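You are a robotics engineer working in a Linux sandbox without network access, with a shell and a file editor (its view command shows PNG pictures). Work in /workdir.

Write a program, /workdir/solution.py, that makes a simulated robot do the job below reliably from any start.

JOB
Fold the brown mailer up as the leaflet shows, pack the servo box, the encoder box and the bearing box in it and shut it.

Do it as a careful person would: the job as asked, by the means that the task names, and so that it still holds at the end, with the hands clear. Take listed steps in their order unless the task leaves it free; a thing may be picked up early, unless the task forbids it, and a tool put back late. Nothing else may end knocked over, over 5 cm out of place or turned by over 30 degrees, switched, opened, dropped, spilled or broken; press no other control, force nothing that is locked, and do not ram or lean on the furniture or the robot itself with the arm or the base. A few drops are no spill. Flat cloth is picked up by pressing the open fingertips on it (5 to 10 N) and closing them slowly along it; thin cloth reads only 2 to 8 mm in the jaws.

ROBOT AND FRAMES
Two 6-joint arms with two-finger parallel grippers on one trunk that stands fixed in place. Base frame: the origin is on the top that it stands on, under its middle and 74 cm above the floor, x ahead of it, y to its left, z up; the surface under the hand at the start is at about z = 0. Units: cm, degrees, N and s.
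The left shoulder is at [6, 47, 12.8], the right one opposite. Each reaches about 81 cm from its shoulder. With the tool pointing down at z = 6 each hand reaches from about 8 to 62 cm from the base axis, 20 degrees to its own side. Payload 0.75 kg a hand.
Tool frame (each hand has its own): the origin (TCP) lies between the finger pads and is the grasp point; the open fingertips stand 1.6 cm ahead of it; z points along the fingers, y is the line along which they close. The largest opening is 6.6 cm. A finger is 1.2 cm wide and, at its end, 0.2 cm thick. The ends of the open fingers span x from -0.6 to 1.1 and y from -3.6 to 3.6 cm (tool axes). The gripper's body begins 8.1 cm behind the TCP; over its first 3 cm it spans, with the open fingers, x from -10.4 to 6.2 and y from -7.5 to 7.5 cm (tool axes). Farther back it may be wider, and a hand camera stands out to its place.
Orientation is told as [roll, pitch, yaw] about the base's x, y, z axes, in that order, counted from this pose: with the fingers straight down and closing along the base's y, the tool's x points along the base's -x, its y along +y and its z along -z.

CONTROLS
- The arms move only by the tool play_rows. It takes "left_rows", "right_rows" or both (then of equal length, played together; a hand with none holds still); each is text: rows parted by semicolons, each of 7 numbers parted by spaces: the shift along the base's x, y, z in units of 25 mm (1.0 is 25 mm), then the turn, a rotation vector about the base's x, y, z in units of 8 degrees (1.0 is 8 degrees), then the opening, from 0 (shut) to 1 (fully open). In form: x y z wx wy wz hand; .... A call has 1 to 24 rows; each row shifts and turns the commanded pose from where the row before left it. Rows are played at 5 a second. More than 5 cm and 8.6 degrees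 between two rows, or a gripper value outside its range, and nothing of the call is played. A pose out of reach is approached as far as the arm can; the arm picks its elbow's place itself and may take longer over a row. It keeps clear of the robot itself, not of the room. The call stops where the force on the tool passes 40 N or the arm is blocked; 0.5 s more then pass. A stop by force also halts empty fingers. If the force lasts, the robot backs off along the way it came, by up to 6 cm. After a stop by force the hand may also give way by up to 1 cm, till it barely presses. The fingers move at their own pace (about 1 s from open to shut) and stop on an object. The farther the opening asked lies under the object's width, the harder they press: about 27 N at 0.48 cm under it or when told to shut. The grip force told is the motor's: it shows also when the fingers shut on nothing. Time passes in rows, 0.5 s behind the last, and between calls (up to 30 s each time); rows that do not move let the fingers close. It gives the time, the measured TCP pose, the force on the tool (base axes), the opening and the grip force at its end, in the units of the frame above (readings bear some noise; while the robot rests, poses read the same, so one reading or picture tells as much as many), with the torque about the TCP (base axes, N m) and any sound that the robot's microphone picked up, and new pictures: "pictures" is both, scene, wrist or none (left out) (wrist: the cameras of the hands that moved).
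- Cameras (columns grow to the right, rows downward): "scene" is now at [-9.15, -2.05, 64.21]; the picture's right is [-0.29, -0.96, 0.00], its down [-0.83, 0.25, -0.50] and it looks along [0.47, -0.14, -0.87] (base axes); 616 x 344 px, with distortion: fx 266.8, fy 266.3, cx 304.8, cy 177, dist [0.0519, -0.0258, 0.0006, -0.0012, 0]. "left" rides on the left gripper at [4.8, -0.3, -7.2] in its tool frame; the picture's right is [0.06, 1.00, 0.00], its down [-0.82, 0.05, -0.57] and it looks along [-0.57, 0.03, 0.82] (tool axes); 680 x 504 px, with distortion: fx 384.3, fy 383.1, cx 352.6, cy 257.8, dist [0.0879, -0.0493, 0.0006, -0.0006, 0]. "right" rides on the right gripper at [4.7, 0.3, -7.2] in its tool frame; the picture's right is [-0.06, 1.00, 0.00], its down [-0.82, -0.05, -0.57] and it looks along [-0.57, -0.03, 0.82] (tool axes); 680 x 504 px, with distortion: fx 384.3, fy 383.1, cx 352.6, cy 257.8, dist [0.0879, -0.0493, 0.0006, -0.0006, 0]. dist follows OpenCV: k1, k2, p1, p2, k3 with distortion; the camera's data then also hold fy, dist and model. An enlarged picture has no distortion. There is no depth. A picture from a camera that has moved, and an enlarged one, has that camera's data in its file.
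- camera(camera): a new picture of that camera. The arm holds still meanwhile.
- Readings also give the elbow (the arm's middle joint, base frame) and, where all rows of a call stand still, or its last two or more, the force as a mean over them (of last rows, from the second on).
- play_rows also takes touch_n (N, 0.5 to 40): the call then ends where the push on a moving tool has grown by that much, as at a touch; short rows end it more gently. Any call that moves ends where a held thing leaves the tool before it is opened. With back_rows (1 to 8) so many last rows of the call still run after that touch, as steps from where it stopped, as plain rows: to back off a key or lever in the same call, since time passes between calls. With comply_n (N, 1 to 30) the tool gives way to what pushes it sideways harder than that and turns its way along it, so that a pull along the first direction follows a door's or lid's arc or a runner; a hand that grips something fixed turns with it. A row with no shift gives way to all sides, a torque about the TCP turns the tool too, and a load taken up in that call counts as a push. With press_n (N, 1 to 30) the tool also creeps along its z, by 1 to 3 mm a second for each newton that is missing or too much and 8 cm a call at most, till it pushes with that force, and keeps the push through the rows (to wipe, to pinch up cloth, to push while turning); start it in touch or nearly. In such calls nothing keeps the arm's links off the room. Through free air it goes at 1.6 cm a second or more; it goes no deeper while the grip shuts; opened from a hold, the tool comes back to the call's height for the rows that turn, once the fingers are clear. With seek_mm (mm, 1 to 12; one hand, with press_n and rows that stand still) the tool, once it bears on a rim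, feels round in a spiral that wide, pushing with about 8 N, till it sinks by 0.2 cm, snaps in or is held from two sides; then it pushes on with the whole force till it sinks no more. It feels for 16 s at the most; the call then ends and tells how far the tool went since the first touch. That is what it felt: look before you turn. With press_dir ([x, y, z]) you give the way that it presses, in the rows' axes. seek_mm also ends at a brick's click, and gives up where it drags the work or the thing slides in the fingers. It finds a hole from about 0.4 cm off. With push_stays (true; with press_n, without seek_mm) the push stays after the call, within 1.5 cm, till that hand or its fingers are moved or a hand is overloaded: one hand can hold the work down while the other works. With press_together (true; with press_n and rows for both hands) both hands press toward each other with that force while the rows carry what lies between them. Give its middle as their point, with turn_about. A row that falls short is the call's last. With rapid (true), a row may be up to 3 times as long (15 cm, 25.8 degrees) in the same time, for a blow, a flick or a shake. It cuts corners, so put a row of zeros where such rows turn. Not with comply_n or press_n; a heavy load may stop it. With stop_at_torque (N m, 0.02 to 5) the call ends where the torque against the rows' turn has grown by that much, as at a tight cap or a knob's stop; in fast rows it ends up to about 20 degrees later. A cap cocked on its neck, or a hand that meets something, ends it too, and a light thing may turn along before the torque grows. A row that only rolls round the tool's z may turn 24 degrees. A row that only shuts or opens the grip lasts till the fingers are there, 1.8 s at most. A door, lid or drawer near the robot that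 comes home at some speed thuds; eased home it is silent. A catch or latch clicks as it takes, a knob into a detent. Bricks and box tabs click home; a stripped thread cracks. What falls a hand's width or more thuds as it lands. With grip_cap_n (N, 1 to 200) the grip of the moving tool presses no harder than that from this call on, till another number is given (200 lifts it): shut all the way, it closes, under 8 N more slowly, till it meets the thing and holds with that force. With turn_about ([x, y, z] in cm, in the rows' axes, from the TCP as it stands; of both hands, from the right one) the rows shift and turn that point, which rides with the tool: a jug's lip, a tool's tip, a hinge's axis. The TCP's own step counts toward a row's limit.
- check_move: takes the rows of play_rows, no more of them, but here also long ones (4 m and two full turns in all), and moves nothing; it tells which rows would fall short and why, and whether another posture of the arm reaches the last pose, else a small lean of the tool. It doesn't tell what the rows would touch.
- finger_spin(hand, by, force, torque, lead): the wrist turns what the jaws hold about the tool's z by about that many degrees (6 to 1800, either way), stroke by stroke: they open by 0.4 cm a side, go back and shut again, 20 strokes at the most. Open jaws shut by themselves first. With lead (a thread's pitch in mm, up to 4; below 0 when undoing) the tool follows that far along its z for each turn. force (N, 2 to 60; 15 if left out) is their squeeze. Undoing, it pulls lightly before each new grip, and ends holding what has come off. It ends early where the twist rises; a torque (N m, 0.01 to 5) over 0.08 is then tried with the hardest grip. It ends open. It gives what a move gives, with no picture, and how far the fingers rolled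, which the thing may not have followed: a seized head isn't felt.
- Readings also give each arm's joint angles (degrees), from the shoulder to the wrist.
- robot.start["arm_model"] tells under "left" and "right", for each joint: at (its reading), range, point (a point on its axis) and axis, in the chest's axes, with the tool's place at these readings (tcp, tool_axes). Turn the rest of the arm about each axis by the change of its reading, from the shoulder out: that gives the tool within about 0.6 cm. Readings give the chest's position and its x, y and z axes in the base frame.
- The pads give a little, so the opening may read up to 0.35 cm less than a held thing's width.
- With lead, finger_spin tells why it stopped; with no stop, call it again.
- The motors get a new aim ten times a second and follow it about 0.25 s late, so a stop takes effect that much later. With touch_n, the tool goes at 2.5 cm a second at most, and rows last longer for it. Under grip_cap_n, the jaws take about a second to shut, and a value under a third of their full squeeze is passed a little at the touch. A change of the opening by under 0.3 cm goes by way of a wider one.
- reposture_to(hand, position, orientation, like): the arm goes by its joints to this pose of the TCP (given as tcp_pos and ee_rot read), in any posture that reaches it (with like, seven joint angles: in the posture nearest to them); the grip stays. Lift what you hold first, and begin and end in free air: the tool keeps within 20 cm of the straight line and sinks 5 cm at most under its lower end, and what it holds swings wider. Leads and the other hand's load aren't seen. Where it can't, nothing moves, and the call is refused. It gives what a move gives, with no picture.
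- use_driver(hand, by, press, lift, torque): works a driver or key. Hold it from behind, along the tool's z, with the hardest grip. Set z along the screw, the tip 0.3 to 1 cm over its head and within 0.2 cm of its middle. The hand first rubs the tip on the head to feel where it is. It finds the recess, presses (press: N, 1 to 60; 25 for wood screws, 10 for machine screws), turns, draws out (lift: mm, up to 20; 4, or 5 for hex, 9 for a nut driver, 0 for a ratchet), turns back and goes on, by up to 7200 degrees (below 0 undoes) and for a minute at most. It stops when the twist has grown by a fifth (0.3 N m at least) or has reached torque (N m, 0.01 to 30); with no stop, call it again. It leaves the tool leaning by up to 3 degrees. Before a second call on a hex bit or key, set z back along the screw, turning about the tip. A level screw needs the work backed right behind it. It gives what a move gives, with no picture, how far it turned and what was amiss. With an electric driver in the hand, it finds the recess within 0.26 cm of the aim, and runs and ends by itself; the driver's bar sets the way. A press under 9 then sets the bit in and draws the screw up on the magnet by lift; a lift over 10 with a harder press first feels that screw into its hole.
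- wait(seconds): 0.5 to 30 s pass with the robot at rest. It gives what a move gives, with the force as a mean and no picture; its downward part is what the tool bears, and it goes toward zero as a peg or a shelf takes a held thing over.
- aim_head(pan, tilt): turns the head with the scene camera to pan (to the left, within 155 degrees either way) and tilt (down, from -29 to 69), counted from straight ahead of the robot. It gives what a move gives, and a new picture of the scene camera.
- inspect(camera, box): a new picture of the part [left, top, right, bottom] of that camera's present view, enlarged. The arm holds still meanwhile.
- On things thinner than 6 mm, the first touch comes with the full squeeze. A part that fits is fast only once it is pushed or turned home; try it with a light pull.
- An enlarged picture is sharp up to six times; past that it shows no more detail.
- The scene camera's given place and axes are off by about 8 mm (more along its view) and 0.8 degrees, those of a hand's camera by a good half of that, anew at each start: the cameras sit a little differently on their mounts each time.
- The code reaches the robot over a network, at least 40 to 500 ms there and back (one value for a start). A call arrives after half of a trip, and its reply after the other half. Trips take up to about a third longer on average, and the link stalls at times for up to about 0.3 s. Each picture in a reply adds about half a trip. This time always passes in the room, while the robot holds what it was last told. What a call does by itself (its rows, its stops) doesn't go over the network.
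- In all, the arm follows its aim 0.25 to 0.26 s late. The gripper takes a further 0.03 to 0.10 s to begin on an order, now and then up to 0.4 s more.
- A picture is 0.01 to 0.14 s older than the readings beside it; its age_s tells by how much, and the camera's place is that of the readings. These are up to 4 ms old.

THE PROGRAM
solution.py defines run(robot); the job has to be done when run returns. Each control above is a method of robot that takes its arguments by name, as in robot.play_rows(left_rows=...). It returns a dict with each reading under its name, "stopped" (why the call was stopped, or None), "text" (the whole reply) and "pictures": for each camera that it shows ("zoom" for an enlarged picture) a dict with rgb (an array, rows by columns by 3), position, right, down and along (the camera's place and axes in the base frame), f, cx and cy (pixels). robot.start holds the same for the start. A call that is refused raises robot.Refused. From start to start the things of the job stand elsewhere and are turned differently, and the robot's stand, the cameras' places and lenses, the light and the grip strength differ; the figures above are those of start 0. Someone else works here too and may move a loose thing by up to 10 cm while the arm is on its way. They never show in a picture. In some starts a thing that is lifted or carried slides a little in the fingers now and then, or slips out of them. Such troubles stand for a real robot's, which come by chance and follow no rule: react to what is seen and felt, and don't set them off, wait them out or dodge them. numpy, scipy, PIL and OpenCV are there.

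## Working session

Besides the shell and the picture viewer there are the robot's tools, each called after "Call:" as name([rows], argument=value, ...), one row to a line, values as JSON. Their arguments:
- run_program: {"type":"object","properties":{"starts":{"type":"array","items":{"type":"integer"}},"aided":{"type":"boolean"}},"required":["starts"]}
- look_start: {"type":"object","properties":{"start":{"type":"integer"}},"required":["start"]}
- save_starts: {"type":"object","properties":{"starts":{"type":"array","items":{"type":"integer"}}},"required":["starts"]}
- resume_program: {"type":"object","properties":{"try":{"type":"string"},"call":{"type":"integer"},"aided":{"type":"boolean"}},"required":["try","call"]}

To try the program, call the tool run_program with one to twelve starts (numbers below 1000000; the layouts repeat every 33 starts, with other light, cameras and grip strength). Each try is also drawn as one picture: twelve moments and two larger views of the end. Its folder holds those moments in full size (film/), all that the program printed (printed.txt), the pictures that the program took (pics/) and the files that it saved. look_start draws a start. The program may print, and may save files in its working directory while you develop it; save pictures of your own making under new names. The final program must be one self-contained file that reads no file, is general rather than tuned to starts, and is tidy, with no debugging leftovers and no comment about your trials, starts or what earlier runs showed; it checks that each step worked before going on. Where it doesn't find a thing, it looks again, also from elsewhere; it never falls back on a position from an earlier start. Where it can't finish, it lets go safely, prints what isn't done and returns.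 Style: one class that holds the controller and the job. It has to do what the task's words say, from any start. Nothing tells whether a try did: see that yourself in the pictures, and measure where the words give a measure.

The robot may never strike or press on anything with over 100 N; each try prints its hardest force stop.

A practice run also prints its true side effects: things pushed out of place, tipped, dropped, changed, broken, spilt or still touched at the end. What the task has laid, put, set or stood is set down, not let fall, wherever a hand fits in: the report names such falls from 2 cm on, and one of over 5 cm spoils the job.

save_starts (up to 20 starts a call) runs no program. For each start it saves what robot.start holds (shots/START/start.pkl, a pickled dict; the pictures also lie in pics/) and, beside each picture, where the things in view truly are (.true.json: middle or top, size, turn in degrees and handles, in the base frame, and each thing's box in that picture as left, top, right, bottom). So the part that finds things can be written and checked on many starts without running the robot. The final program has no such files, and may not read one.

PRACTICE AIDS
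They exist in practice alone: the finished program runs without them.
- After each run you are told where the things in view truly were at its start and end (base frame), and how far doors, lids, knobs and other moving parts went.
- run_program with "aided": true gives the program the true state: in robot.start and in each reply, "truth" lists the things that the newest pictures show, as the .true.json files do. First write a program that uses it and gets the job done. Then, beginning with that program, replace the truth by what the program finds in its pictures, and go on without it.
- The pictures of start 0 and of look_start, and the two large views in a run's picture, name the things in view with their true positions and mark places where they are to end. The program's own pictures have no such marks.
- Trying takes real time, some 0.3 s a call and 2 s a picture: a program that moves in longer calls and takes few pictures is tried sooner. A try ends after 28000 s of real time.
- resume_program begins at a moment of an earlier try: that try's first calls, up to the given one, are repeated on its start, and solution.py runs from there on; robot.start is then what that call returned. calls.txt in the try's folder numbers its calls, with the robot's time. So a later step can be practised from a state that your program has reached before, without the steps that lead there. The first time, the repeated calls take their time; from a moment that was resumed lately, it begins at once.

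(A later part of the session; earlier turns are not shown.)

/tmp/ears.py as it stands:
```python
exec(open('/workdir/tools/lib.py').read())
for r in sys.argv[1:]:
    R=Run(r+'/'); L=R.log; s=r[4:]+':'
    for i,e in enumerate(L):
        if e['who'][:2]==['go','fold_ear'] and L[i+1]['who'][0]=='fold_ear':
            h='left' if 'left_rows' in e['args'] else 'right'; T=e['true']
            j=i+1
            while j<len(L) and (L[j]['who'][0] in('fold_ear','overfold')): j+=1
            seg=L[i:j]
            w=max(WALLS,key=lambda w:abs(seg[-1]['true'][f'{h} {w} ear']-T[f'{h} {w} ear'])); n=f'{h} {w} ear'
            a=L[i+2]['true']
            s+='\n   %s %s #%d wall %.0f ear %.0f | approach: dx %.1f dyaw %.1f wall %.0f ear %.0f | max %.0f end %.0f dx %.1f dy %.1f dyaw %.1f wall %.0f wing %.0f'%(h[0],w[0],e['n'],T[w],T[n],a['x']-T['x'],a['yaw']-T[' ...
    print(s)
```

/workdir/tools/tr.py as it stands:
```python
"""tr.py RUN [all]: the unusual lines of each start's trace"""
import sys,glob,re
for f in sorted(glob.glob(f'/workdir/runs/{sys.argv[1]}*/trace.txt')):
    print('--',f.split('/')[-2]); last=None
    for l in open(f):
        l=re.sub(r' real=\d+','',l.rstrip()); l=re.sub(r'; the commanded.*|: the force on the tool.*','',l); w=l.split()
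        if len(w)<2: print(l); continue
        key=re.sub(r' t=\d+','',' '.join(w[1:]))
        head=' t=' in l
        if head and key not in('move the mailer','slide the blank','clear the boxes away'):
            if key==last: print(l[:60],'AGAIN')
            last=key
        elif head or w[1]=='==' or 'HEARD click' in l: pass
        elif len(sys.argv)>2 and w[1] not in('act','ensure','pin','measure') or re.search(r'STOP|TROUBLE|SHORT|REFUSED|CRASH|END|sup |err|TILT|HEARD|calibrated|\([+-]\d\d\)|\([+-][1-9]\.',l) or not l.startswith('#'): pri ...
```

Call:
run_program(starts=[67,68,70,84,36,78,99,104], aided=true)

```text
start 67: the program ran to its end; ended at 1358 s after 615 calls; force stops 3, the hardest at 40 N; side effects: none; picture: runs/070_start67/film.png
truly, at the start (base frame, cm): brown mailer middle [19.6, -4.1, 0.2], turned 90.0 degrees; servo box middle [28.1, -50.8, 0.9], turned 49.0 degrees; brown mailer inside top [19.2, -4.2, 0.3], turned 90.0 degrees; encoder box middle [31.8, 18.3, 0.8], turned 112.0 degrees; bearing box middle [1.8, 20.1, 0.8], turned 39.0 degrees; brown mailer right front ear middle [29.6, 9.4, 0.2], turned to -0.0 degrees (shut 90.0, open 0.0); brown mailer front wall middle [29.8, -4.1, 0.2], turned to 0.0 degrees (shut 90.0, open 0.0); brown mailer right outer wall middle [19.4, 10.4, 0.2], turned to -0.0 degrees (shut 90.0, open 0.0); brown mailer left front ear middle [29.8, -17.6, 0.2], turned to -0.0 degrees (shut 90.0, open 0.0); brown mailer right wall top middle [19.4, 14.3, 0.2], turned to 0.0 degrees (shut 90.0, open 0.0); brown mailer right inner wall middle [19.4, 18.3, 0.2], turned to 0.0 degrees (shut 90.0, open 0.0); brown mailer left wall top middle [19.7, -22.6, 0.2], turned to 0.0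 degrees (shut 90.0, open 0.0); brown mailer left inner wall middle [19.7, -26.6, 0.2], turned to 0.0 degrees (shut 90.0, open 0.0); brown mailer left outer wall middle [19.7, -18.6, 0.2], turned to 0.0 degrees (shut 90.0, open 0.0); brown mailer right back ear middle [9.3, 9.3, 0.2], turned to 0.0 degrees (shut 90.0, open 0.0); brown mailer back wall middle [9.2, -4.2, 0.2], turned to -0.0 degrees (shut 90.0, open 0.0)
truly, at the end (base frame, cm): brown mailer middle [34.4, -1.2, 0.2], turned 87.0 degrees; servo box middle [28.1, -50.8, 0.9], turned 49.0 degrees; brown mailer inside top [34.0, -1.1, 0.3], turned 87.0 degrees; encoder box middle [28.4, 51.8, 0.8], turned -180.0 degrees; bearing box middle [28.1, 42.4, 0.8], turned -1.0 degrees; brown mailer left lid wing middle [25.6, -13.2, 13.9], turned to 0.3 degrees (shut 90.0, open 0.0); brown mailer right inner wall middle [35.5, 20.8, 2.1], turned to -0.3 degrees (shut 90.0, open 0.0); brown mailer right lid wing middle [29.3, 9.7, 14.2], turned to 71.3 degrees (shut 90.0, open 0.0); brown mailer right wall top middle [35.3, 17.3, 0.3], turned to 27.8 degrees (shut 90.0, open 0.0); brown mailer left back ear middle [29.8, -11.4, 4.0], turned to 89.7 degrees (shut 90.0, open 0.0); brown mailer left outer wall middle [33.8, -12.0, 3.8], turned to 89.7 degrees (shut 90.0, open 0.0); brown mailer left inner wall middle [33.8, -11.3, 4.0], turned to 98.8 degrees (shut 90.0, open 0.0); brown mailer right outer wall middle [35.1, 13.3, 0.2], turned to 0.0 degrees (shut 90.0, open 0.0); brown mailer right front ear middle [41.1, 12.0, 3.7], turned to 11.0 degrees (shut 90.0, open 0.0); brown mailer right back ear middle [30.8, 9.0, 4.0], turned to 100.0 degrees (shut 90.0, open 0.0); brown mailer tuck flap middle [25.1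, -0.7, 23.6], turned to -0.0 degrees (shut 90.0, open 0.0)
truly, parts that move: brown mailer right front ear turns from 90 (shut) to 0 (open) degrees: -0 at the start, -58.6 to 11.4 on the way, 11 at the end; brown mailer front wall turns from 90 (shut) to 0 (open) degrees: 0 at the start, -1.9 to 156.5 on the way, 89.7 at the end; brown mailer right outer wall turns from 90 (shut) to 0 (open) degrees: -0 at the start, -1.1 to 2.4 on the way, 0 at the end; brown mailer left front ear turns from 90 (shut) to 0 (open) degrees: -0 at the start, -58.6 to 149.9 on the way, 89.6 at the end; brown mailer right wall top turns from 90 (shut) to 0 (open) degrees: 0 at the start, 0 to 28 on the way, 27.8 at the end; brown mailer right inner wall turns from 90 (shut) to 0 (open) degrees: 0 at the start, -1.7 to 5.2 on the way, -0.3 at the end; brown mailer left wall top turns from 90 (shut) to 0 (open) degrees: 0 at the start, -0.1 to 99.3 on the way, 80.6 at the end; brown mailer left inner wall turns from 90 (shut) to 0 (open) degrees: 0 at the start, -0.1 to 110.3 on the way, 98.8 at the end
Trying to lock the left side wall: stopped in row 16 (left hand): the force on the tool passed its limit at 40 N (the readings are from after the stop); the commanded pose is now the measured one.
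Trying to lock the left side wall: stopped in row 17 (left hand): the force on the tool passed its limit at 40 N (the readings are from after the stop); the commanded pose is now the measured one.
Trying to lock the left side wall: stopped in row 16 (left hand): the force on the tool passed its limit at 40 N (the readings are from after the stop); the commanded pose is now the measured one.
Stopped, could not lock the left side wall. Not done: locking the side walls, folding the lid's flaps, packing the boxes, shutting the lid.

start 68: the program ran to its end; ended at 1304 s after 599 calls; force stops 3, the hardest at 40 N; side effects: none; picture: runs/070_start68/film.png
truly, at the start (base frame, cm): brown mailer middle [22.1, -9.5, 0.2], turned 90.0 degrees; servo box middle [24.7, -49.2, 0.9], turned -103.0 degrees; brown mailer inside top [21.7, -9.5, 0.3], turned 90.0 degrees; encoder box middle [10.1, 16.5, 0.8], turned -176.0 degrees; bearing box middle [30.8, 25.7, 0.8], turned 0.0 degrees; brown mailer right front ear middle [32.4, 4.0, 0.2], turned to -0.0 degrees (shut 90.0, open 0.0); brown mailer right outer wall middle [22.2, 5.0, 0.2], turned to -0.0 degrees (shut 90.0, open 0.0); brown mailer right wall top middle [22.2, 9.0, 0.2], turned to 0.0 degrees (shut 90.0, open 0.0); brown mailer right inner wall middle [22.3, 12.9, 0.2], turned to 0.0 degrees (shut 90.0, open 0.0); brown mailer front wall middle [32.4, -9.5, 0.2], turned to 0.0 degrees (shut 90.0, open 0.0); brown mailer right back ear middle [12.0, 4.1, 0.2], turned to 0.0 degrees (shut 90.0, open 0.0); brown mailer left front ear middle [32.2, -23.0, 0.2], turned to -0.0 degrees (shut 90.0, open 0.0); brown mailer left wall top middle [22.0, -28.0, 0.2], turned to 0.0 degrees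 (shut 90.0, open 0.0); brown mailer left inner wall middle [22.0, -31.9, 0.2], turned to 0.0 degrees (shut 90.0, open 0.0); brown mailer left outer wall middle [22.0, -24.0, 0.2], turned to 0.0 degrees (shut 90.0, open 0.0); brown mailer back wall middle [11.8, -9.4, 0.2], turned to -0.0 degrees (shut 90.0, open 0.0)
truly, at the end (base frame, cm): brown mailer middle [34.8, -2.3, 0.2], turned 84.0 degrees; servo box middle [24.7, -49.2, 0.9], turned -103.0 degrees; brown mailer inside top [34.4, -2.2, 0.3], turned 84.0 degrees; encoder box middle [28.0, 42.7, 0.8], turned 180.0 degrees; bearing box middle [28.1, 52.1, 0.8], turned 0.0 degrees; brown mailer left lid wing middle [25.5, -13.9, 13.9], turned to 0.2 degrees (shut 90.0, open 0.0); brown mailer right inner wall middle [36.9, 19.4, 2.4], turned to -0.1 degrees (shut 90.0, open 0.0); brown mailer left outer wall middle [33.7, -13.1, 3.8], turned to 89.7 degrees (shut 90.0, open 0.0); brown mailer right lid wing middle [30.2, 8.9, 14.2], turned to 69.9 degrees (shut 90.0, open 0.0); brown mailer left inner wall middle [33.8, -12.4, 4.0], turned to 98.7 degrees (shut 90.0, open 0.0); brown mailer left front ear middle [37.5, -13.1, 3.8], turned to 89.6 degrees (shut 90.0, open 0.0); brown mailer right wall top middle [36.5, 16.1, 0.3], turned to 31.0 degrees (shut 90.0, open 0.0); brown mailer right outer wall middle [36.1, 12.2, 0.2], turned to 0.0 degrees (shut 90.0, open 0.0); brown mailer right back ear middle [31.6, 7.9, 4.0], turned to 102.5 degrees (shut 90.0, open 0.0); brown mailer right front ear middle [41.6, 10.4, 3.7], turned to 23.1 degrees (shut 90.0, open 0.0); brown mailer tuck flap middle [25.6, -1.4, 23.6], turned to -0.0 degrees (shut 90.0, open 0.0)
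truly, parts that move: brown mailer right front ear turns from 90 (shut) to 0 (open) degrees: -0 at the start, -57 to 23.3 on the way, 23.1 at the end; brown mailer right outer wall turns from 90 (shut) to 0 (open) degrees: -0 at the start, -1 to 2.8 on the way, 0 at the end; brown mailer right wall top turns from 90 (shut) to 0 (open) degrees: 0 at the start, 0 to 31.4 on the way, 31 at the end; brown mailer right inner wall turns from 90 (shut) to 0 (open) degrees: 0 at the start, -2.6 to 4.4 on the way, -0.1 at the end; brown mailer front wall turns from 90 (shut) to 0 (open) degrees: 0 at the start, -1.5 to 155.9 on the way, 88.5 at the end; brown mailer right back ear turns from 90 (shut) to 0 (open) degrees: 0 at the start, -65.1 to 170.6 on the way, 102.5 at the end; brown mailer left front ear turns from 90 (shut) to 0 (open) degrees: -0 at the start, -57 to 149.3 on the way, 89.6 at the end; brown mailer left wall top turns from 90 (shut) to 0 (open) degrees: 0 at the start, -0.1 to 99.8 on the way, 80.7 at the end
Trying to lock the left side wall: stopped in row 16 (left hand): the force on the tool passed its limit at 40 N (the readings are from after the stop); the commanded pose is now the measured one.
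Trying to lock the left side wall: stopped in row 16 (left hand): the force on the tool passed its limit at 40 N (the readings are from after the stop); the commanded pose is now the measured one.
Trying to lock the left side wall: stopped in row 16 (left hand): the force on the tool passed its limit at 40 N (the readings are from after the stop); the commanded pose is now the measured one.
Stopped, could not lock the left side wall. Not done: locking the side walls, folding the lid's flaps, packing the boxes, shutting the lid.

start 70: the program ran to its end; ended at 1453 s after 669 calls; force stops 1, the hardest at 40 N; side effects: none; picture: runs/070_start70/film.png
truly, at the start (base frame, cm): brown mailer middle [22.0, -3.1, 0.2], turned 85.0 degrees; servo box middle [19.5, -35.8, 0.9], turned -45.0 degrees; brown mailer inside top [21.6, -3.1, 0.3], turned 85.0 degrees; encoder box middle [18.9, 27.8, 0.8], turned 60.0 degrees; bearing box middle [26.8, 29.1, 0.8], turned -69.0 degrees; brown mailer front wall middle [32.2, -4.0, 0.2], turned to 0.0 degrees (shut 90.0, open 0.0); brown mailer left front ear middle [31.0, -17.4, 0.2], turned to -0.0 degrees (shut 90.0, open 0.0); brown mailer left outer wall middle [20.8, -17.6, 0.2], turned to 0.0 degrees (shut 90.0, open 0.0); brown mailer left wall top middle [20.4, -21.5, 0.2], turned to 0.0 degrees (shut 90.0, open 0.0); brown mailer right inner wall middle [23.9, 19.2, 0.2], turned to 0.0 degrees (shut 90.0, open 0.0); brown mailer right wall top middle [23.5, 15.3, 0.2], turned to 0.0 degrees (shut 90.0, open 0.0); brown mailer right front ear middle [33.2, 9.5, 0.2], turned to -0.0 degrees (shut 90.0, open 0.0); brown mailer right outer wall middle [23.2, 11.3, 0.2], turned to -0.0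 degrees (shut 90.0, open 0.0); brown mailer left inner wall middle [20.1, -25.4, 0.2], turned to 0.0 degrees (shut 90.0, open 0.0); brown mailer back wall middle [11.7, -2.2, 0.2], turned to -0.0 degrees (shut 90.0, open 0.0); brown mailer left back ear middle [10.7, -15.7, 0.2], turned to 0.0 degrees (shut 90.0, open 0.0)
truly, at the end (base frame, cm): brown mailer middle [23.8, -3.2, 0.2], turned 91.0 degrees; servo box middle [24.7, -8.4, 1.2], turned 1.0 degrees; brown mailer inside top [23.4, -3.2, 0.3], turned 91.0 degrees; encoder box middle [24.5, -3.0, 1.1], turned 1.0 degrees; bearing box middle [24.6, 2.3, 1.1], turned 1.0 degrees; brown mailer left wall top middle [24.0, -13.7, 7.5], turned to 83.2 degrees (shut 90.0, open 0.0); brown mailer left outer wall middle [24.0, -14.0, 3.8], turned to 89.7 degrees (shut 90.0, open 0.0); brown mailer left inner wall middle [24.0, -13.3, 3.9], turned to 96.2 degrees (shut 90.0, open 0.0); brown mailer left lid wing middle [23.9, -12.8, 4.5], turned to 92.0 degrees (shut 90.0, open 0.0); brown mailer right wall top middle [23.5, 7.4, 7.5], turned to 82.2 degrees (shut 90.0, open 0.0); brown mailer right outer wall middle [23.5, 7.7, 3.8], turned to 89.7 degrees (shut 90.0, open 0.0); brown mailer right inner wall middle [23.5, 7.0, 3.9], turned to 97.2 degrees (shut 90.0, open 0.0); brown mailer right lid wing middle [23.5, 6.5, 4.5], turned to 91.1 degrees (shut 90.0, open 0.0); brown mailer lid middle [23.7, -3.2, 7.2], turned to 91.0 degrees (shut 90.0, open 0.0); brown mailer front wall middle [30.5, -3.0, 3.8], turned to 89.2 degrees (shut 90.0, open 0.0); brown mailer tuck flap middle [30.2, -3.0, 3.7], turned to 88.7 degrees (shut 90.0, open 0.0)
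truly, parts that move: brown mailer front wall turns from 90 (shut) to 0 (open) degrees: 0 at the start, -1.9 to 159.3 on the way, 89.2 at the end; brown mailer left front ear turns from 90 (shut) to 0 (open) degrees: -0 at the start, -68.1 to 153 on the way, 89.6 at the end; brown mailer left outer wall turns from 90 (shut) to 0 (open) degrees: 0 at the start, -0.1 to 90.4 on the way, 89.7 at the end; brown mailer left wall top turns from 90 (shut) to 0 (open) degrees: 0 at the start, -0.1 to 99.3 on the way, 83.2 at the end; brown mailer right inner wall turns from 90 (shut) to 0 (open) degrees: 0 at the start, 0 to 109.3 on the way, 97.2 at the end; brown mailer right wall top turns from 90 (shut) to 0 (open) degrees: 0 at the start, 0 to 99.3 on the way, 82.2 at the end; brown mailer right front ear turns from 90 (shut) to 0 (open) degrees: -0 at the start, -68.1 to 147.4 on the way, 89.6 at the end; brown mailer right outer wall turns from 90 (shut) to 0 (open) degrees: -0 at the start, -1.1 to 90.3 on the way, 89.7 at the end
Trying to clear the boxes away: the box has slipped from the fingers.
Trying to fold the left ears in: stopped in row 20 (left hand): the force on the tool passed its limit at 40 N (the readings are from after the stop); the commanded pose is now the measured one.
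The mailer is folded, packed and shut.

start 84: the program ran to its end; ended at 1598 s after 650 calls; force stops 0; side effects: none; picture: runs/070_start84/film.png
truly, at the start (base frame, cm): brown mailer middle [21.1, -5.9, 0.2], turned 108.0 degrees; servo box middle [21.4, -45.8, 0.9], turned -12.0 degrees; brown mailer inside top [20.7, -6.0, 0.3], turned 108.0 degrees; encoder box middle [22.3, 29.8, 0.8], turned 150.0 degrees; bearing box middle [3.5, 23.1, 0.8], turned -82.0 degrees; brown mailer right front ear middle [26.6, 10.1, 0.2], turned to -0.0 degrees (shut 90.0, open 0.0); brown mailer left outer wall middle [25.6, -19.7, 0.2], turned to 0.0 degrees (shut 90.0, open 0.0); brown mailer left wall top middle [26.8, -23.4, 0.2], turned to 0.0 degrees (shut 90.0, open 0.0); brown mailer left front ear middle [34.9, -15.6, 0.2], turned to -0.0 degrees (shut 90.0, open 0.0); brown mailer left inner wall middle [28.0, -27.2, 0.2], turned to 0.0 degrees (shut 90.0, open 0.0); brown mailer front wall middle [30.9, -2.7, 0.2], turned to 0.0 degrees (shut 90.0, open 0.0); brown mailer left back ear middle [15.6, -21.8, 0.2], turned to 0.0 degrees (shut 90.0, open 0.0); brown mailer right outer wall middle [16.6, 7.9, 0.2], turned to -0.0 degrees (shut 90.0, open 0.0); brown mailer right wall top middle [15.4, 11.7, 0.2], turned to 0.0 degrees (shut 90.0, open 0.0); brown mailer right inner wall middle [14.2, 15.5, 0.2], turned to 0.0 degrees (shut 90.0, open 0.0); brown mailer back wall middle [11.3, -9.0, 0.2], turned to -0.0 degrees (shut 90.0, open 0.0)
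truly, at the end (base frame, cm): brown mailer middle [24.4, -2.8, 0.2], turned 91.0 degrees; servo box middle [25.2, -8.4, 1.2], turned 2.0 degrees; brown mailer inside top [24.0, -2.8, 0.3], turned 91.0 degrees; encoder box middle [25.3, -2.6, 1.1], turned -179.0 degrees; bearing box middle [25.1, 2.9, 1.1], turned 1.0 degrees; brown mailer left wall top middle [24.6, -13.3, 7.4], turned to 92.2 degrees (shut 90.0, open 0.0); brown mailer left outer wall middle [24.6, -13.6, 3.8], turned to 89.6 degrees (shut 90.0, open 0.0); brown mailer left inner wall middle [24.6, -12.9, 3.8], turned to 87.2 degrees (shut 90.0, open 0.0); brown mailer left lid wing middle [24.5, -12.4, 4.5], turned to 90.5 degrees (shut 90.0, open 0.0); brown mailer right wall top middle [24.1, 7.8, 7.5], turned to 84.4 degrees (shut 90.0, open 0.0); brown mailer right outer wall middle [24.1, 8.1, 3.8], turned to 89.7 degrees (shut 90.0, open 0.0); brown mailer right inner wall middle [24.1, 7.4, 3.9], turned to 95.1 degrees (shut 90.0, open 0.0); brown mailer right lid wing middle [24.1, 6.9, 4.5], turned to 90.2 degrees (shut 90.0, open 0.0); brown mailer lid middle [24.3, -2.8, 7.2], turned to 91.0 degrees (shut 90.0, open 0.0); brown mailer front wall middle [31.1, -2.6, 3.8], turned to 89.2 degrees (shut 90.0, open 0.0); brown mailer tuck flap middle [30.8, -2.6, 3.7], turned to 88.7 degrees (shut 90.0, open 0.0)
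truly, parts that move: brown mailer right front ear turns from 90 (shut) to 0 (open) degrees: -0 at the start, -60.8 to 149 on the way, 89.6 at the end; brown mailer left outer wall turns from 90 (shut) to 0 (open) degrees: 0 at the start, -0.1 to 90.3 on the way, 89.6 at the end; brown mailer left wall top turns from 90 (shut) to 0 (open) degrees: 0 at the start, -0.1 to 99.7 on the way, 92.2 at the end; brown mailer left front ear turns from 90 (shut) to 0 (open) degrees: -0 at the start, -60.8 to 148 on the way, 89.6 at the end; brown mailer left inner wall turns from 90 (shut) to 0 (open) degrees: 0 at the start, -0.1 to 109.9 on the way, 87.2 at the end; brown mailer front wall turns from 90 (shut) to 0 (open) degrees: 0 at the start, -1.9 to 157.1 on the way, 89.2 at the end; brown mailer left back ear turns from 90 (shut) to 0 (open) degrees: 0 at the start, -45 to 148.6 on the way, 89.6 at the end; brown mailer right outer wall turns from 90 (shut) to 0 (open) degrees: -0 at the start, -0.9 to 90.3 on the way, 89.7 at the end
The mailer is folded, packed and shut.

start 36: the program ran to its end; ended at 1443 s after 640 calls; force stops 0; side effects: none; picture: runs/070_start36/film.png
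truly, at the start (base frame, cm): brown mailer middle [26.9, -11.2, 0.2], turned 112.0 degrees; servo box middle [20.1, -45.0, 0.9], turned -133.0 degrees; brown mailer inside top [26.5, -11.3, 0.3], turned 112.0 degrees; encoder box middle [22.8, 25.1, 0.8], turned -129.0 degrees; bearing box middle [10.3, 32.3, 0.8], turned -127.0 degrees; brown mailer right front ear middle [31.3, 5.1, 0.2], turned to -0.0 degrees (shut 90.0, open 0.0); brown mailer left outer wall middle [32.2, -24.6, 0.2], turned to 0.0 degrees (shut 90.0, open 0.0); brown mailer front wall middle [36.4, -7.4, 0.2], turned to 0.0 degrees (shut 90.0, open 0.0); brown mailer left front ear middle [41.3, -20.0, 0.2], turned to -0.0 degrees (shut 90.0, open 0.0); brown mailer left wall top middle [33.7, -28.4, 0.2], turned to 0.0 degrees (shut 90.0, open 0.0); brown mailer back wall middle [17.3, -15.0, 0.2], turned to -0.0 degrees (shut 90.0, open 0.0); brown mailer right wall top middle [20.0, 6.0, 0.2], turned to 0.0 degrees (shut 90.0, open 0.0); brown mailer right outer wall middle [21.5, 2.3, 0.2], turned to -0.0 degrees (shut 90.0, open 0.0); brown mailer left back ear middle [22.4, -27.5, 0.2], turned to 0.0 degrees (shut 90.0, open 0.0); brown mailer right inner wall middle [18.6, 9.7, 0.2], turned to 0.0 degrees (shut 90.0, open 0.0); brown mailer left inner wall middle [35.1, -32.0, 0.2], turned to 0.0 degrees (shut 90.0, open 0.0)
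truly, at the end (base frame, cm): brown mailer middle [23.6, -2.4, 0.2], turned 90.0 degrees; servo box middle [24.3, -8.1, 1.2], turned -180.0 degrees; brown mailer inside top [23.2, -2.4, 0.3], turned 90.0 degrees; encoder box middle [24.3, -2.6, 1.1], turned -179.0 degrees; bearing box middle [24.5, 2.7, 1.1], turned 180.0 degrees; brown mailer left wall top middle [23.6, -13.0, 7.5], turned to 90.8 degrees (shut 90.0, open 0.0); brown mailer left outer wall middle [23.6, -13.3, 3.8], turned to 89.6 degrees (shut 90.0, open 0.0); brown mailer left inner wall middle [23.6, -12.6, 3.8], turned to 88.6 degrees (shut 90.0, open 0.0); brown mailer left lid wing middle [23.6, -12.0, 4.5], turned to 91.8 degrees (shut 90.0, open 0.0); brown mailer right wall top middle [23.6, 8.1, 7.5], turned to 79.1 degrees (shut 90.0, open 0.0); brown mailer right outer wall middle [23.6, 8.4, 3.8], turned to 89.7 degrees (shut 90.0, open 0.0); brown mailer right inner wall middle [23.6, 7.7, 4.0], turned to 100.2 degrees (shut 90.0, open 0.0); brown mailer right lid wing middle [23.5, 7.0, 4.5], turned to 94.8 degrees (shut 90.0, open 0.0); brown mailer lid middle [23.6, -2.4, 7.2], turned to 91.0 degrees (shut 90.0, open 0.0); brown mailer front wall middle [30.3, -2.4, 3.8], turned to 89.2 degrees (shut 90.0, open 0.0); brown mailer tuck flap middle [30.0, -2.4, 3.7], turned to 88.7 degrees (shut 90.0, open 0.0)
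truly, parts that move: brown mailer right front ear turns from 90 (shut) to 0 (open) degrees: -0 at the start, -69.2 to 139.8 on the way, 89.6 at the end; brown mailer left outer wall turns from 90 (shut) to 0 (open) degrees: 0 at the start, -0.1 to 90.3 on the way, 89.6 at the end; brown mailer front wall turns from 90 (shut) to 0 (open) degrees: 0 at the start, -1.5 to 159.8 on the way, 89.2 at the end; brown mailer left front ear turns from 90 (shut) to 0 (open) degrees: -0 at the start, -69.2 to 148.2 on the way, 89.6 at the end; brown mailer left wall top turns from 90 (shut) to 0 (open) degrees: 0 at the start, 0 to 99.3 on the way, 90.8 at the end; brown mailer back wall turns from 90 (shut) to 0 (open) degrees: -0 at the start, -1.4 to 156.9 on the way, 91 at the end; brown mailer right wall top turns from 90 (shut) to 0 (open) degrees: 0 at the start, 0 to 90.6 on the way, 79.1 at the end; brown mailer right outer wall turns from 90 (shut) to 0 (open) degrees: -0 at the start, -0.9 to 90.4 on the way, 89.7 at the end
The mailer is folded, packed and shut.

start 78: the program ran to its end; ended at 1500 s after 628 calls; force stops 3, the hardest at 40 N; side effects: none; picture: runs/070_start78/film.png
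truly, at the start (base frame, cm): brown mailer middle [20.4, -1.0, 0.2], turned 108.0 degrees; servo box middle [33.0, -41.7, 0.9], turned -100.0 degrees; brown mailer inside top [20.0, -1.1, 0.3], turned 108.0 degrees; encoder box middle [15.7, 33.7, 0.8], turned 175.0 degrees; bearing box middle [27.2, 25.8, 0.8], turned -157.0 degrees; brown mailer left front ear middle [34.2, -10.7, 0.2], turned to -0.0 degrees (shut 90.0, open 0.0); brown mailer left wall top middle [26.0, -18.6, 0.2], turned to 0.0 degrees (shut 90.0, open 0.0); brown mailer left inner wall middle [27.2, -22.3, 0.2], turned to 0.0 degrees (shut 90.0, open 0.0); brown mailer left outer wall middle [24.8, -14.8, 0.2], turned to 0.0 degrees (shut 90.0, open 0.0); brown mailer right front ear middle [26.0, 15.0, 0.2], turned to -0.0 degrees (shut 90.0, open 0.0); brown mailer front wall middle [30.2, 2.2, 0.2], turned to 0.0 degrees (shut 90.0, open 0.0); brown mailer left back ear middle [14.8, -16.9, 0.2], turned to 0.0 degrees (shut 90.0, open 0.0); brown mailer right wall top middle [14.8, 16.7, 0.2], turned to 0.0 degrees (shut 90.0, open 0.0); brown mailer right inner wall middle [13.6, 20.4, 0.2], turned to 0.0 degrees (shut 90.0, open 0.0); brown mailer right outer wall middle [16.0, 12.9, 0.2], turned to -0.0 degrees (shut 90.0, open 0.0); brown mailer back wall middle [10.6, -4.1, 0.2], turned to -0.0 degrees (shut 90.0, open 0.0)
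truly, at the end (base frame, cm): brown mailer middle [34.3, -0.4, 0.2], turned 88.0 degrees; servo box middle [28.2, -52.0, 0.9], turned 180.0 degrees; brown mailer inside top [33.9, -0.3, 0.3], turned 88.0 degrees; encoder box middle [27.9, 42.8, 0.8], turned -180.0 degrees; bearing box middle [27.9, 52.4, 0.8], turned -179.0 degrees; brown mailer right inner wall middle [35.2, 21.5, 2.2], turned to -0.3 degrees (shut 90.0, open 0.0); brown mailer left lid wing middle [25.7, -12.4, 13.9], turned to 0.3 degrees (shut 90.0, open 0.0); brown mailer right lid wing middle [29.2, 10.5, 14.2], turned to 70.3 degrees (shut 90.0, open 0.0); brown mailer right wall top middle [35.1, 18.1, 0.3], turned to 28.1 degrees (shut 90.0, open 0.0); brown mailer left outer wall middle [33.8, -11.2, 3.8], turned to 89.7 degrees (shut 90.0, open 0.0); brown mailer right outer wall middle [34.9, 14.1, 0.2], turned to 0.0 degrees (shut 90.0, open 0.0); brown mailer left inner wall middle [33.9, -10.5, 4.0], turned to 99.0 degrees (shut 90.0, open 0.0); brown mailer right front ear middle [40.2, 12.6, 3.7], turned to 26.7 degrees (shut 90.0, open 0.0); brown mailer left front ear middle [37.5, -11.0, 3.7], turned to 89.6 degrees (shut 90.0, open 0.0); brown mailer right back ear middle [30.7, 9.6, 3.9], turned to 102.6 degrees (shut 90.0, open 0.0); brown mailer tuck flap middle [25.1, 0.0, 23.6], turned to -0.0 degrees (shut 90.0, open 0.0)
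truly, parts that move: brown mailer left front ear turns from 90 (shut) to 0 (open) degrees: -0 at the start, -61 to 145.6 on the way, 89.6 at the end; brown mailer left wall top turns from 90 (shut) to 0 (open) degrees: 0 at the start, -0.1 to 99.7 on the way, 80.3 at the end; brown mailer left inner wall turns from 90 (shut) to 0 (open) degrees: 0 at the start, -0.1 to 109.8 on the way, 99 at the end; brown mailer left outer wall turns from 90 (shut) to 0 (open) degrees: 0 at the start, -0.1 to 90.3 on the way, 89.7 at the end; brown mailer right front ear turns from 90 (shut) to 0 (open) degrees: -0 at the start, -61 to 27.1 on the way, 26.7 at the end; brown mailer front wall turns from 90 (shut) to 0 (open) degrees: 0 at the start, -1.8 to 157.2 on the way, 88.9 at the end; brown mailer left back ear turns from 90 (shut) to 0 (open) degrees: 0 at the start, -64.6 to 149.6 on the way, 89.6 at the end; brown mailer right wall top turns from 90 (shut) to 0 (open) degrees: 0 at the start, 0 to 28.4 on the way, 28.1 at the end
Trying to lock the left side wall: stopped in row 17 (left hand): the force on the tool passed its limit at 40 N (the readings are from after the stop); the commanded pose is now the measured one.
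Trying to lock the left side wall: stopped in row 17 (left hand): the force on the tool passed its limit at 40 N (the readings are from after the stop); the commanded pose is now the measured one.
Trying to lock the left side wall: stopped in row 17 (left hand): the force on the tool passed its limit at 40 N (the readings are from after the stop); the commanded pose is now the measured one.
Stopped, could not lock the left side wall. Not done: locking the side walls, folding the lid's flaps, packing the boxes, shutting the lid.

start 99: the program ran to its end; ended at 1443 s after 634 calls; force stops 3, the hardest at 40 N; side effects: none; picture: runs/070_start99/film.png
truly, at the start (base frame, cm): brown mailer middle [16.5, -6.5, 0.2], turned 65.0 degrees; servo box middle [24.3, -42.4, 0.9], turned 20.0 degrees; brown mailer inside top [16.1, -6.4, 0.3], turned 65.0 degrees; encoder box middle [29.3, 23.5, 0.8], turned -157.0 degrees; bearing box middle [12.9, 20.9, 0.8], turned 94.0 degrees; brown mailer right front ear middle [31.4, 1.4, 0.2], turned to -0.0 degrees (shut 90.0, open 0.0); brown mailer right wall top middle [24.3, 10.2, 0.2], turned to 0.0 degrees (shut 90.0, open 0.0); brown mailer right inner wall middle [25.9, 13.8, 0.2], turned to 0.0 degrees (shut 90.0, open 0.0); brown mailer right outer wall middle [22.6, 6.6, 0.2], turned to -0.0 degrees (shut 90.0, open 0.0); brown mailer front wall middle [25.8, -10.8, 0.2], turned to 0.0 degrees (shut 90.0, open 0.0); brown mailer left front ear middle [20.0, -23.1, 0.2], turned to -0.0 degrees (shut 90.0, open 0.0); brown mailer right back ear middle [12.9, 10.0, 0.2], turned to 0.0 degrees (shut 90.0, open 0.0); brown mailer left outer wall middle [10.4, -19.7, 0.2], turned to 0.0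 degrees (shut 90.0, open 0.0); brown mailer left wall top middle [8.7, -23.3, 0.2], turned to 0.0 degrees (shut 90.0, open 0.0); brown mailer back wall middle [7.1, -2.2, 0.2], turned to -0.0 degrees (shut 90.0, open 0.0); brown mailer left inner wall middle [7.0, -26.9, 0.2], turned to 0.0 degrees (shut 90.0, open 0.0)
truly, at the end (base frame, cm): brown mailer middle [34.2, -0.6, 0.2], turned 88.0 degrees; servo box middle [28.5, -51.8, 0.9], turned 1.0 degrees; brown mailer inside top [33.8, -0.6, 0.3], turned 88.0 degrees; encoder box middle [27.8, 52.1, 0.8], turned 180.0 degrees; bearing box middle [27.8, 42.7, 0.8], turned -180.0 degrees; brown mailer right inner wall middle [34.8, 21.2, 2.3], turned to -0.2 degrees (shut 90.0, open 0.0); brown mailer left lid wing middle [25.8, -12.8, 14.0], turned to 0.3 degrees (shut 90.0, open 0.0); brown mailer right lid wing middle [29.1, 10.2, 14.2], turned to 70.8 degrees (shut 90.0, open 0.0); brown mailer right wall top middle [34.7, 17.8, 0.3], turned to 30.0 degrees (shut 90.0, open 0.0); brown mailer left outer wall middle [33.8, -11.4, 3.8], turned to 89.6 degrees (shut 90.0, open 0.0); brown mailer left inner wall middle [33.8, -10.7, 3.9], turned to 95.0 degrees (shut 90.0, open 0.0); brown mailer right outer wall middle [34.6, 13.9, 0.2], turned to 0.0 degrees (shut 90.0, open 0.0); brown mailer right front ear middle [39.9, 12.4, 3.7], turned to 26.8 degrees (shut 90.0, open 0.0); brown mailer right back ear middle [30.4, 9.4, 3.9], turned to 101.5 degrees (shut 90.0, open 0.0); brown mailer tuck flap middle [25.1, -0.3, 23.6], turned to -0.0 degrees (shut 90.0, open 0.0); brown mailer lid middle [26.1, -0.3, 13.9], turned to -0.8 degrees (shut 90.0, open 0.0)
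truly, parts that move: brown mailer right front ear turns from 90 (shut) to 0 (open) degrees: -0 at the start, -61 to 27.1 on the way, 26.8 at the end; brown mailer right wall top turns from 90 (shut) to 0 (open) degrees: 0 at the start, 0 to 30.3 on the way, 30 at the end; brown mailer right inner wall turns from 90 (shut) to 0 (open) degrees: 0 at the start, -1.7 to 5 on the way, -0.2 at the end; brown mailer right outer wall turns from 90 (shut) to 0 (open) degrees: -0 at the start, -0.6 to 2.7 on the way, 0 at the end; brown mailer front wall turns from 90 (shut) to 0 (open) degrees: 0 at the start, -1.7 to 157.1 on the way, 89.9 at the end; brown mailer left front ear turns from 90 (shut) to 0 (open) degrees: -0 at the start, -61 to 146 on the way, 89.6 at the end; brown mailer right back ear turns from 90 (shut) to 0 (open) degrees: 0 at the start, -64 to 168.9 on the way, 101.5 at the end; brown mailer left outer wall turns from 90 (shut) to 0 (open) degrees: 0 at the start, -0.1 to 90.3 on the way, 89.6 at the end
Trying to lock the left side wall: stopped in row 16 (left hand): the force on the tool passed its limit at 40 N (the readings are from after the stop); the commanded pose is now the measured one.
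Trying to lock the left side wall: stopped in row 17 (left hand): the force on the tool passed its limit at 40 N (the readings are from after the stop); the commanded pose is now the measured one.
Trying to lock the left side wall: stopped in row 15 (left hand): the force on the tool passed its limit at 40 N (the readings are from after the stop); the commanded pose is now the measured one.
Stopped, could not lock the left side wall. Not done: locking the side walls, folding the lid's flaps, packing the boxes, shutting the lid.

start 104: the program ran to its end; ended at 1613 s after 618 calls; force stops 0; side effects: none; picture: runs/070_start104/film.png
truly, at the start (base frame, cm): brown mailer middle [27.7, -6.7, 0.2], turned 103.0 degrees; servo box middle [21.3, -42.9, 0.9], turned 14.0 degrees; brown mailer inside top [27.3, -6.8, 0.3], turned 103.0 degrees; encoder box middle [32.6, 23.6, 0.8], turned -113.0 degrees; bearing box middle [18.4, 30.7, 0.8], turned 174.0 degrees; brown mailer right front ear middle [34.6, 8.7, 0.2], turned to -0.0 degrees (shut 90.0, open 0.0); brown mailer right wall top middle [23.5, 11.3, 0.2], turned to 0.0 degrees (shut 90.0, open 0.0); brown mailer right inner wall middle [22.7, 15.1, 0.2], turned to 0.0 degrees (shut 90.0, open 0.0); brown mailer right outer wall middle [24.4, 7.4, 0.2], turned to -0.0 degrees (shut 90.0, open 0.0); brown mailer left outer wall middle [30.9, -20.9, 0.2], turned to 0.0 degrees (shut 90.0, open 0.0); brown mailer left front ear middle [40.6, -17.6, 0.2], turned to -0.0 degrees (shut 90.0, open 0.0); brown mailer left wall top middle [31.8, -24.8, 0.2], turned to 0.0 degrees (shut 90.0, open 0.0); brown mailer front wall middle [37.7, -4.4, 0.2], turned to 0.0 degrees (shut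 90.0, open 0.0); brown mailer left inner wall middle [32.7, -28.6, 0.2], turned to 0.0 degrees (shut 90.0, open 0.0); brown mailer left back ear middle [20.8, -22.2, 0.2], turned to 0.0 degrees (shut 90.0, open 0.0); brown mailer back wall middle [17.6, -9.0, 0.2], turned to -0.0 degrees (shut 90.0, open 0.0)
truly, at the end (base frame, cm): brown mailer middle [24.2, -2.6, 0.2], turned 92.0 degrees; servo box middle [25.1, -7.8, 1.2], turned 2.0 degrees; brown mailer inside top [23.8, -2.6, 0.3], turned 92.0 degrees; encoder box middle [25.2, -2.5, 1.1], turned -179.0 degrees; bearing box middle [24.9, 2.7, 1.1], turned -179.0 degrees; brown mailer left wall top middle [24.5, -13.1, 7.5], turned to 82.9 degrees (shut 90.0, open 0.0); brown mailer left outer wall middle [24.5, -13.4, 3.8], turned to 89.7 degrees (shut 90.0, open 0.0); brown mailer left inner wall middle [24.4, -12.7, 3.9], turned to 96.5 degrees (shut 90.0, open 0.0); brown mailer left lid wing middle [24.4, -12.3, 4.5], turned to 90.4 degrees (shut 90.0, open 0.0); brown mailer right wall top middle [23.9, 7.9, 7.5], turned to 84.2 degrees (shut 90.0, open 0.0); brown mailer right outer wall middle [23.9, 8.3, 3.8], turned to 89.7 degrees (shut 90.0, open 0.0); brown mailer right inner wall middle [23.9, 7.6, 3.9], turned to 95.2 degrees (shut 90.0, open 0.0); brown mailer right lid wing middle [23.9, 7.0, 4.5], turned to 92.3 degrees (shut 90.0, open 0.0); brown mailer lid middle [24.1, -2.6, 7.2], turned to 91.0 degrees (shut 90.0, open 0.0); brown mailer front wall middle [30.9, -2.4, 3.8], turned to 88.7 degrees (shut 90.0, open 0.0); brown mailer back wall middle [17.6, -2.8, 3.8], turned to 91.0 degrees (shut 90.0, open 0.0)
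truly, parts that move: brown mailer right front ear turns from 90 (shut) to 0 (open) degrees: -0 at the start, -69 to 145.2 on the way, 89.6 at the end; brown mailer right wall top turns from 90 (shut) to 0 (open) degrees: 0 at the start, 0 to 99.3 on the way, 84.2 at the end; brown mailer right inner wall turns from 90 (shut) to 0 (open) degrees: 0 at the start, 0 to 109.9 on the way, 95.2 at the end; brown mailer right outer wall turns from 90 (shut) to 0 (open) degrees: -0 at the start, -1.2 to 90.4 on the way, 89.7 at the end; brown mailer left outer wall turns from 90 (shut) to 0 (open) degrees: 0 at the start, -0.1 to 90.3 on the way, 89.7 at the end; brown mailer left front ear turns from 90 (shut) to 0 (open) degrees: -0 at the start, -69 to 153.1 on the way, 89.6 at the end; brown mailer left wall top turns from 90 (shut) to 0 (open) degrees: 0 at the start, 0 to 99.5 on the way, 82.9 at the end; brown mailer front wall turns from 90 (shut) to 0 (open) degrees: 0 at the start, -1.7 to 159.7 on the way, 88.7 at the end
The mailer is folded, packed and shut.
```

```bash
cd /workdir; python3 /tmp/ears.py 070_start{67,68,70,84,36,78,99,104}; python3 tools/tr.py 070_start68 all | cut -c1-170 | sed -n 14,60p
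```

```text
start67:
   l b #257 wall 86 ear -28 | approach: dx 0.0 dyaw 0.0 wall 96 ear -20 | max 170 end 102 dx 0.9 dy -0.1 dyaw -5.0 wall 82 wing 67
   l f #271 wall 90 ear -31 | approach: dx 0.0 dyaw 0.0 wall 91 ear -2 | max 11 end 11 dx 0.0 dy 0.0 dyaw 0.0 wall 90 wing 67
   r b #310 wall 82 ear -33 | approach: dx 0.0 dyaw 0.0 wall 92 ear -16 | max 153 end 92 dx 0.0 dy -0.1 dyaw 0.0 wall 81 wing 0
   r f #323 wall 90 ear -31 | approach: dx 0.0 dyaw 0.0 wall 90 ear -24 | max 150 end 90 dx 0.1 dy 0.0 dyaw 0.0 wall 82 wing 0
start68:
   l b #252 wall 86 ear -28 | approach: dx 0.0 dyaw 0.0 wall 97 ear -23 | max 171 end 103 dx 0.8 dy 0.0 dyaw -4.0 wall 83 wing 67
   l f #267 wall 89 ear -31 | approach: dx 0.0 dyaw 0.0 wall 90 ear -7 | max 23 end 23 dx 0.0 dy 0.1 dyaw 0.0 wall 87 wing 67
   r b #307 wall 84 ear -35 | approach: dx 0.0 dyaw 1.0 wall 92 ear -23 | max 152 end 91 dx 0.1 dy 0.0 dyaw 0.0 wall 82 wing 0
   r f #319 wall 89 ear -31 | approach: dx 0.0 dyaw 0.0 wall 89 ear -22 | max 149 end 89 dx 0.0 dy -0.1 dyaw 0.0 wall 82 wing 0
start70:
   l b #294 wall 88 ear -28 | approach: dx 0.0 dyaw 0.0 wall 97 ear -20 | max 13 end 13 dx 2.2 dy -0.4 dyaw -14.0 wall 102 wing 2
   l b #328 wall 94 ear 2 | approach: dx 0.0 dyaw 0.0 wall 94 ear 2 | max 153 end 91 dx 0.0 dy 0.1 dyaw 0.0 wall 82 wing 1
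   l f #340 wall 90 ear -38 | approach: dx 0.0 dyaw 0.0 wall 90 ear -28 | max 147 end 88 dx 0.1 dy 0.1 dyaw 0.0 wall 83 wing 1
   r b #379 wall 82 ear -31 | approach: dx 0.1 dyaw 0.0 wall 92 ear -14 | max 152 end 91 dx 0.1 dy 0.0 dyaw 0.0 wall 82 wing -7
   r f #391 wall 89 ear -38 | approach: dx 0.0 dyaw 0.0 wall 89 ear -30 | max 153 end 92 dx 0.0 dy -0.1 dyaw 0.0 wall 84 wing -7
start84:
   l b #278 wall 86 ear -23 | approach: dx 0.0 dyaw 0.0 wall 92 ear -12 | max 149 end 89 dx 0.0 dy 0.1 dyaw 0.0 wall 81 wing 0
   l f #289 wall 88 ear -33 | approach: dx 0.0 dyaw 0.0 wall 88 ear -24 | max 149 end 89 dx 0.1 dy 0.1 dyaw 0.0 wall 82 wing 0
   r b #329 wall 81 ear -23 | approach: dx 0.0 dyaw 0.0 wall 90 ear -13 | max 149 end 89 dx 0.0 dy -0.1 dyaw 0.0 wall 80 wing -8
   r f #341 wall 89 ear -32 | approach: dx 0.0 dyaw 0.0 wall 89 ear -26 | max 148 end 88 dx 0.1 dy -0.1 dyaw 0.0 wall 83 wing -8
start36:
   l b #289 wall 85 ear -26 | approach: dx 0.0 dyaw 0.0 wall 98 ear -18 | max 170 end 102 dx 0.8 dy 0.0 dyaw -4.0 wall 83 wing 71
   l f #305 wall 90 ear -37 | approach: dx 0.0 dyaw 0.0 wall 93 ear -12 | max 140 end 83 dx 0.0 dy 0.1 dyaw 0.0 wall 84 wing 71
   r b #344 wall 82 ear -31 | approach: dx 0.0 dyaw 0.0 wall 92 ear -22 | max 152 end 91 dx 0.1 dy 0.0 dyaw 0.0 wall 82 wing 0
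   r f #357 wall 90 ear -36 | approach: dx 0.0 dyaw 0.0 wall 90 ear -26 | max 148 end 89 dx 0.0 dy -0.1 dyaw 0.0 wall 85 wing 0
start78:
   l b #281 wall 85 ear -28 | approach: dx 0.0 dyaw 0.0 wall 98 ear -21 | max 171 end 103 dx 0.9 dy 0.0 dyaw -5.0 wall 82 wing 69
   l f #296 wall 89 ear -34 | approach: dx 0.0 dyaw 0.0 wall 91 ear -8 | max 27 end 27 dx 0.0 dy 0.1 dyaw 0.0 wall 88 wing 69
   r b #335 wall 83 ear -34 | approach: dx 0.0 dyaw 0.0 wall 92 ear -25 | max 150 end 88 dx 0.0 dy 0.0 dyaw 0.0 wall 82 wing 0
   r f #348 wall 89 ear -33 | approach: dx 0.0 dyaw 0.0 wall 89 ear -25 | max 146 end 87 dx 0.0 dy -0.1 dyaw 0.0 wall 82 wing 0
start99:
   l b #278 wall 85 ear -28 | approach: dx 0.0 dyaw 0.0 wall 97 ear -19 | max 169 end 102 dx 0.8 dy 0.1 dyaw -4.0 wall 83 wing 66
   l f #291 wall 89 ear -34 | approach: dx 0.0 dyaw 0.0 wall 92 ear -8 | max 27 end 27 dx 0.0 dy 0.0 dyaw 0.0 wall 88 wing 66
   r b #330 wall 83 ear -33 | approach: dx 0.0 dyaw 0.0 wall 92 ear -23 | max 153 end 91 dx 0.0 dy -0.1 dyaw -1.0 wall 82 wing 0
   r f #343 wall 89 ear -34 | approach: dx 0.0 dyaw 0.0 wall 89 ear -24 | max 146 end 87 dx 0.0 dy 0.0 dyaw 0.0 wall 83 wing 0
start104:
   l b #272 wall 86 ear -24 | approach: dx 0.0 dyaw 0.0 wall 95 ear -15 | max 154 end 92 dx 0.2 dy 0.0 dyaw -1.0 wall 81 wing 0
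   l f #284 wall 90 ear -37 | approach: dx 0.0 dyaw 0.0 wall 90 ear -24 | max 145 end 87 dx 0.0 dy 0.1 dyaw 0.0 wall 84 wing 0
   r b #323 wall 81 ear -29 | approach: dx 0.0 dyaw 0.0 wall 92 ear -14 | max 151 end 90 dx 0.0 dy 0.0 dyaw 0.0 wall 82 wing 0
   r f #335 wall 90 ear -37 | approach: dx 0.0 dyaw 0.0 wall 90 ear -28 | max 153 end 91 dx 0.1 dy -0.1 dyaw 0.0 wall 84 wing 0
#201    has_moved x=29.1(-0.4) y=-15.4 yaw=-6
#206    has_moved x=28.1(-0.4) y=-15.7(-0.3) yaw=-9 front=140(+5)
#227    measure_f x=27.5(-0.4) y=-15.8(-0.3) yaw=-11 front=94 LfrontE=-31 RfrontE=-32
#236    shift x=27.5(-0.4) y=-14.7 yaw=-10
#241    attempt x=31.2(-0.3) y=-2.4(-0.3) yaw=-3
#248    has_moved x=31.2(-0.3) y=-2.3(-0.3) yaw=-3
#251    measure_e x=31.2(-0.3) y=-2.3(-0.3) yaw=-3 back=86 front=90 LbackE=-29 LfrontE=-32 Lwing=-1
#282    measure_e x=31.9(-0.4) y=-2.2(-0.3) yaw=-7 back=82 front=88 LbackE=102 LfrontE=97(+74) Lwing=67
#291    shift x=31.9 y=-2.6 yaw=-8 LfrontE!23  TILT 1
#296    attempt x=30.9(-0.3) y=2.4 yaw=3 LfrontE!23
#303    has_moved x=31.0(-0.3) y=2.3 yaw=3 LfrontE!23
#306    measure_e x=31.0(-0.3) y=2.3 yaw=3 back=83 front=90 RbackE=-35 RfrontE=-31 Rwing=-1 LfrontE!23
#333    measure_e x=31.1(-0.3) y=2.2 yaw=3 back=82 front=82 RbackE=91 RfrontE=89 Rwing=-2(-2) LfrontE!23
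#348    shift x=31.1(-0.3) y=2.9 yaw=3 LfrontE!23
#355    measure_e x=34.4(-0.4) y=0.5 yaw=2 back=88 front=89 RbackE=91 RfrontE=89 Rwing=-1(-2) LfrontE!23
#362    has_moved x=34.5(-0.3) y=0.5 yaw=3 LfrontE!23 Lwing!54
#383    measure_s x=34.0(-0.3) y=1.3 yaw=3 Router=89 Rtop=83(+3) Rinner=104(+4) LfrontE!23 Lwing!53
#389    shift x=34.1(-0.3) y=1.3 yaw=3 LfrontE!23 Lwing!54
#394    attempt x=34.5(-0.3) y=-0.7 yaw=-3 LfrontE!23 Lwing!54
#401    has_moved x=34.5(-0.3) y=-0.7(-0.3) yaw=-3 LfrontE!23 Lwing!54
#426    measure_s x=33.9(-0.3) y=-1.2 yaw=-1 Louter=1 Ltop=12(-18) Linner=19(+20) LfrontE!23
#426 lock the left side wall t=948 AGAIN
#433    has_moved x=33.9(-0.4) y=-1.2(-0.3) yaw=-1 LfrontE!23 Ltop!30 Linner!-0
#435 STOP ['prop_side', 'roll_side'] in row 16 (left hand)
#435 TROUBLE stopped in row 16 (left hand)
#444    measure_s x=34.7(-0.3) y=-2.4 yaw=-4 Louter=1 Ltop=8(-15) Linner=13(+15) LfrontE!23
#444 lock the left side wall t=983 AGAIN
#450    shift x=34.7(-0.3) y=-2.4 yaw=-4 LfrontE!23 Ltop!23 Linner!-2
#455    attempt x=34.2(-0.3) y=-0.4 yaw=-3 LfrontE!23 Ltop!23 Linner!-2
#462    has_moved x=34.2(-0.3) y=-0.4(-0.3) yaw=-3 LfrontE!23 Ltop!23 Linner!-2
#487    measure_s x=33.6(-0.4) y=-0.9 yaw=-3 Louter=1 Ltop=12(-18) Linner=20(+20) LfrontE!23
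#487 lock the left side wall t=1069 AGAIN
#494    has_moved x=33.6(-0.4) y=-0.9(-0.3) yaw=-3 LfrontE!23 Ltop!31 Linner!-0
#496 STOP ['prop_side', 'roll_side'] in row 16 (left hand)
#496 TROUBLE stopped in row 16 (left hand)
#505    measure_s x=34.3(-0.4) y=-2.0(-0.3) yaw=-6 Louter=1 Ltop=8(-15) Linner=14(+16) LfrontE!23
#505 lock the left side wall t=1105 AGAIN
#511    shift x=34.4(-0.3) y=-2.0(-0.3) yaw=-6 LfrontE!23 Ltop!23 Linner!-2
#516    attempt x=34.4(-0.3) y=-0.4(-0.3) yaw=-3 LfrontE!23 Ltop!23 Linner!-2
#523    has_moved x=34.4(-0.4) y=-0.4(-0.3) yaw=-3 LfrontE!23 Ltop!23 Linner!-2
#548    measure_s x=34.0(-0.3) y=-0.7 yaw=-3 Louter=1 Ltop=12(-19) Linner=21(+21) LfrontE!23
#548 lock the left side wall t=1193 AGAIN
#555    has_moved x=34.0(-0.3) y=-0.8(-0.3) yaw=-3 LfrontE!23 Ltop!31 Linner!-0
#557 STOP ['prop_side', 'roll_side'] in row 16 (left hand)
#557 TROUBLE stopped in row 16 (left hand)
#566    measure_s x=35.0(-0.3) y=-2.1(-0.3) yaw=-6 Louter=1 Ltop=8(-15) Linner=14(+15) LfrontE!23
#566 lock the left side wall t=1230 AGAIN
```

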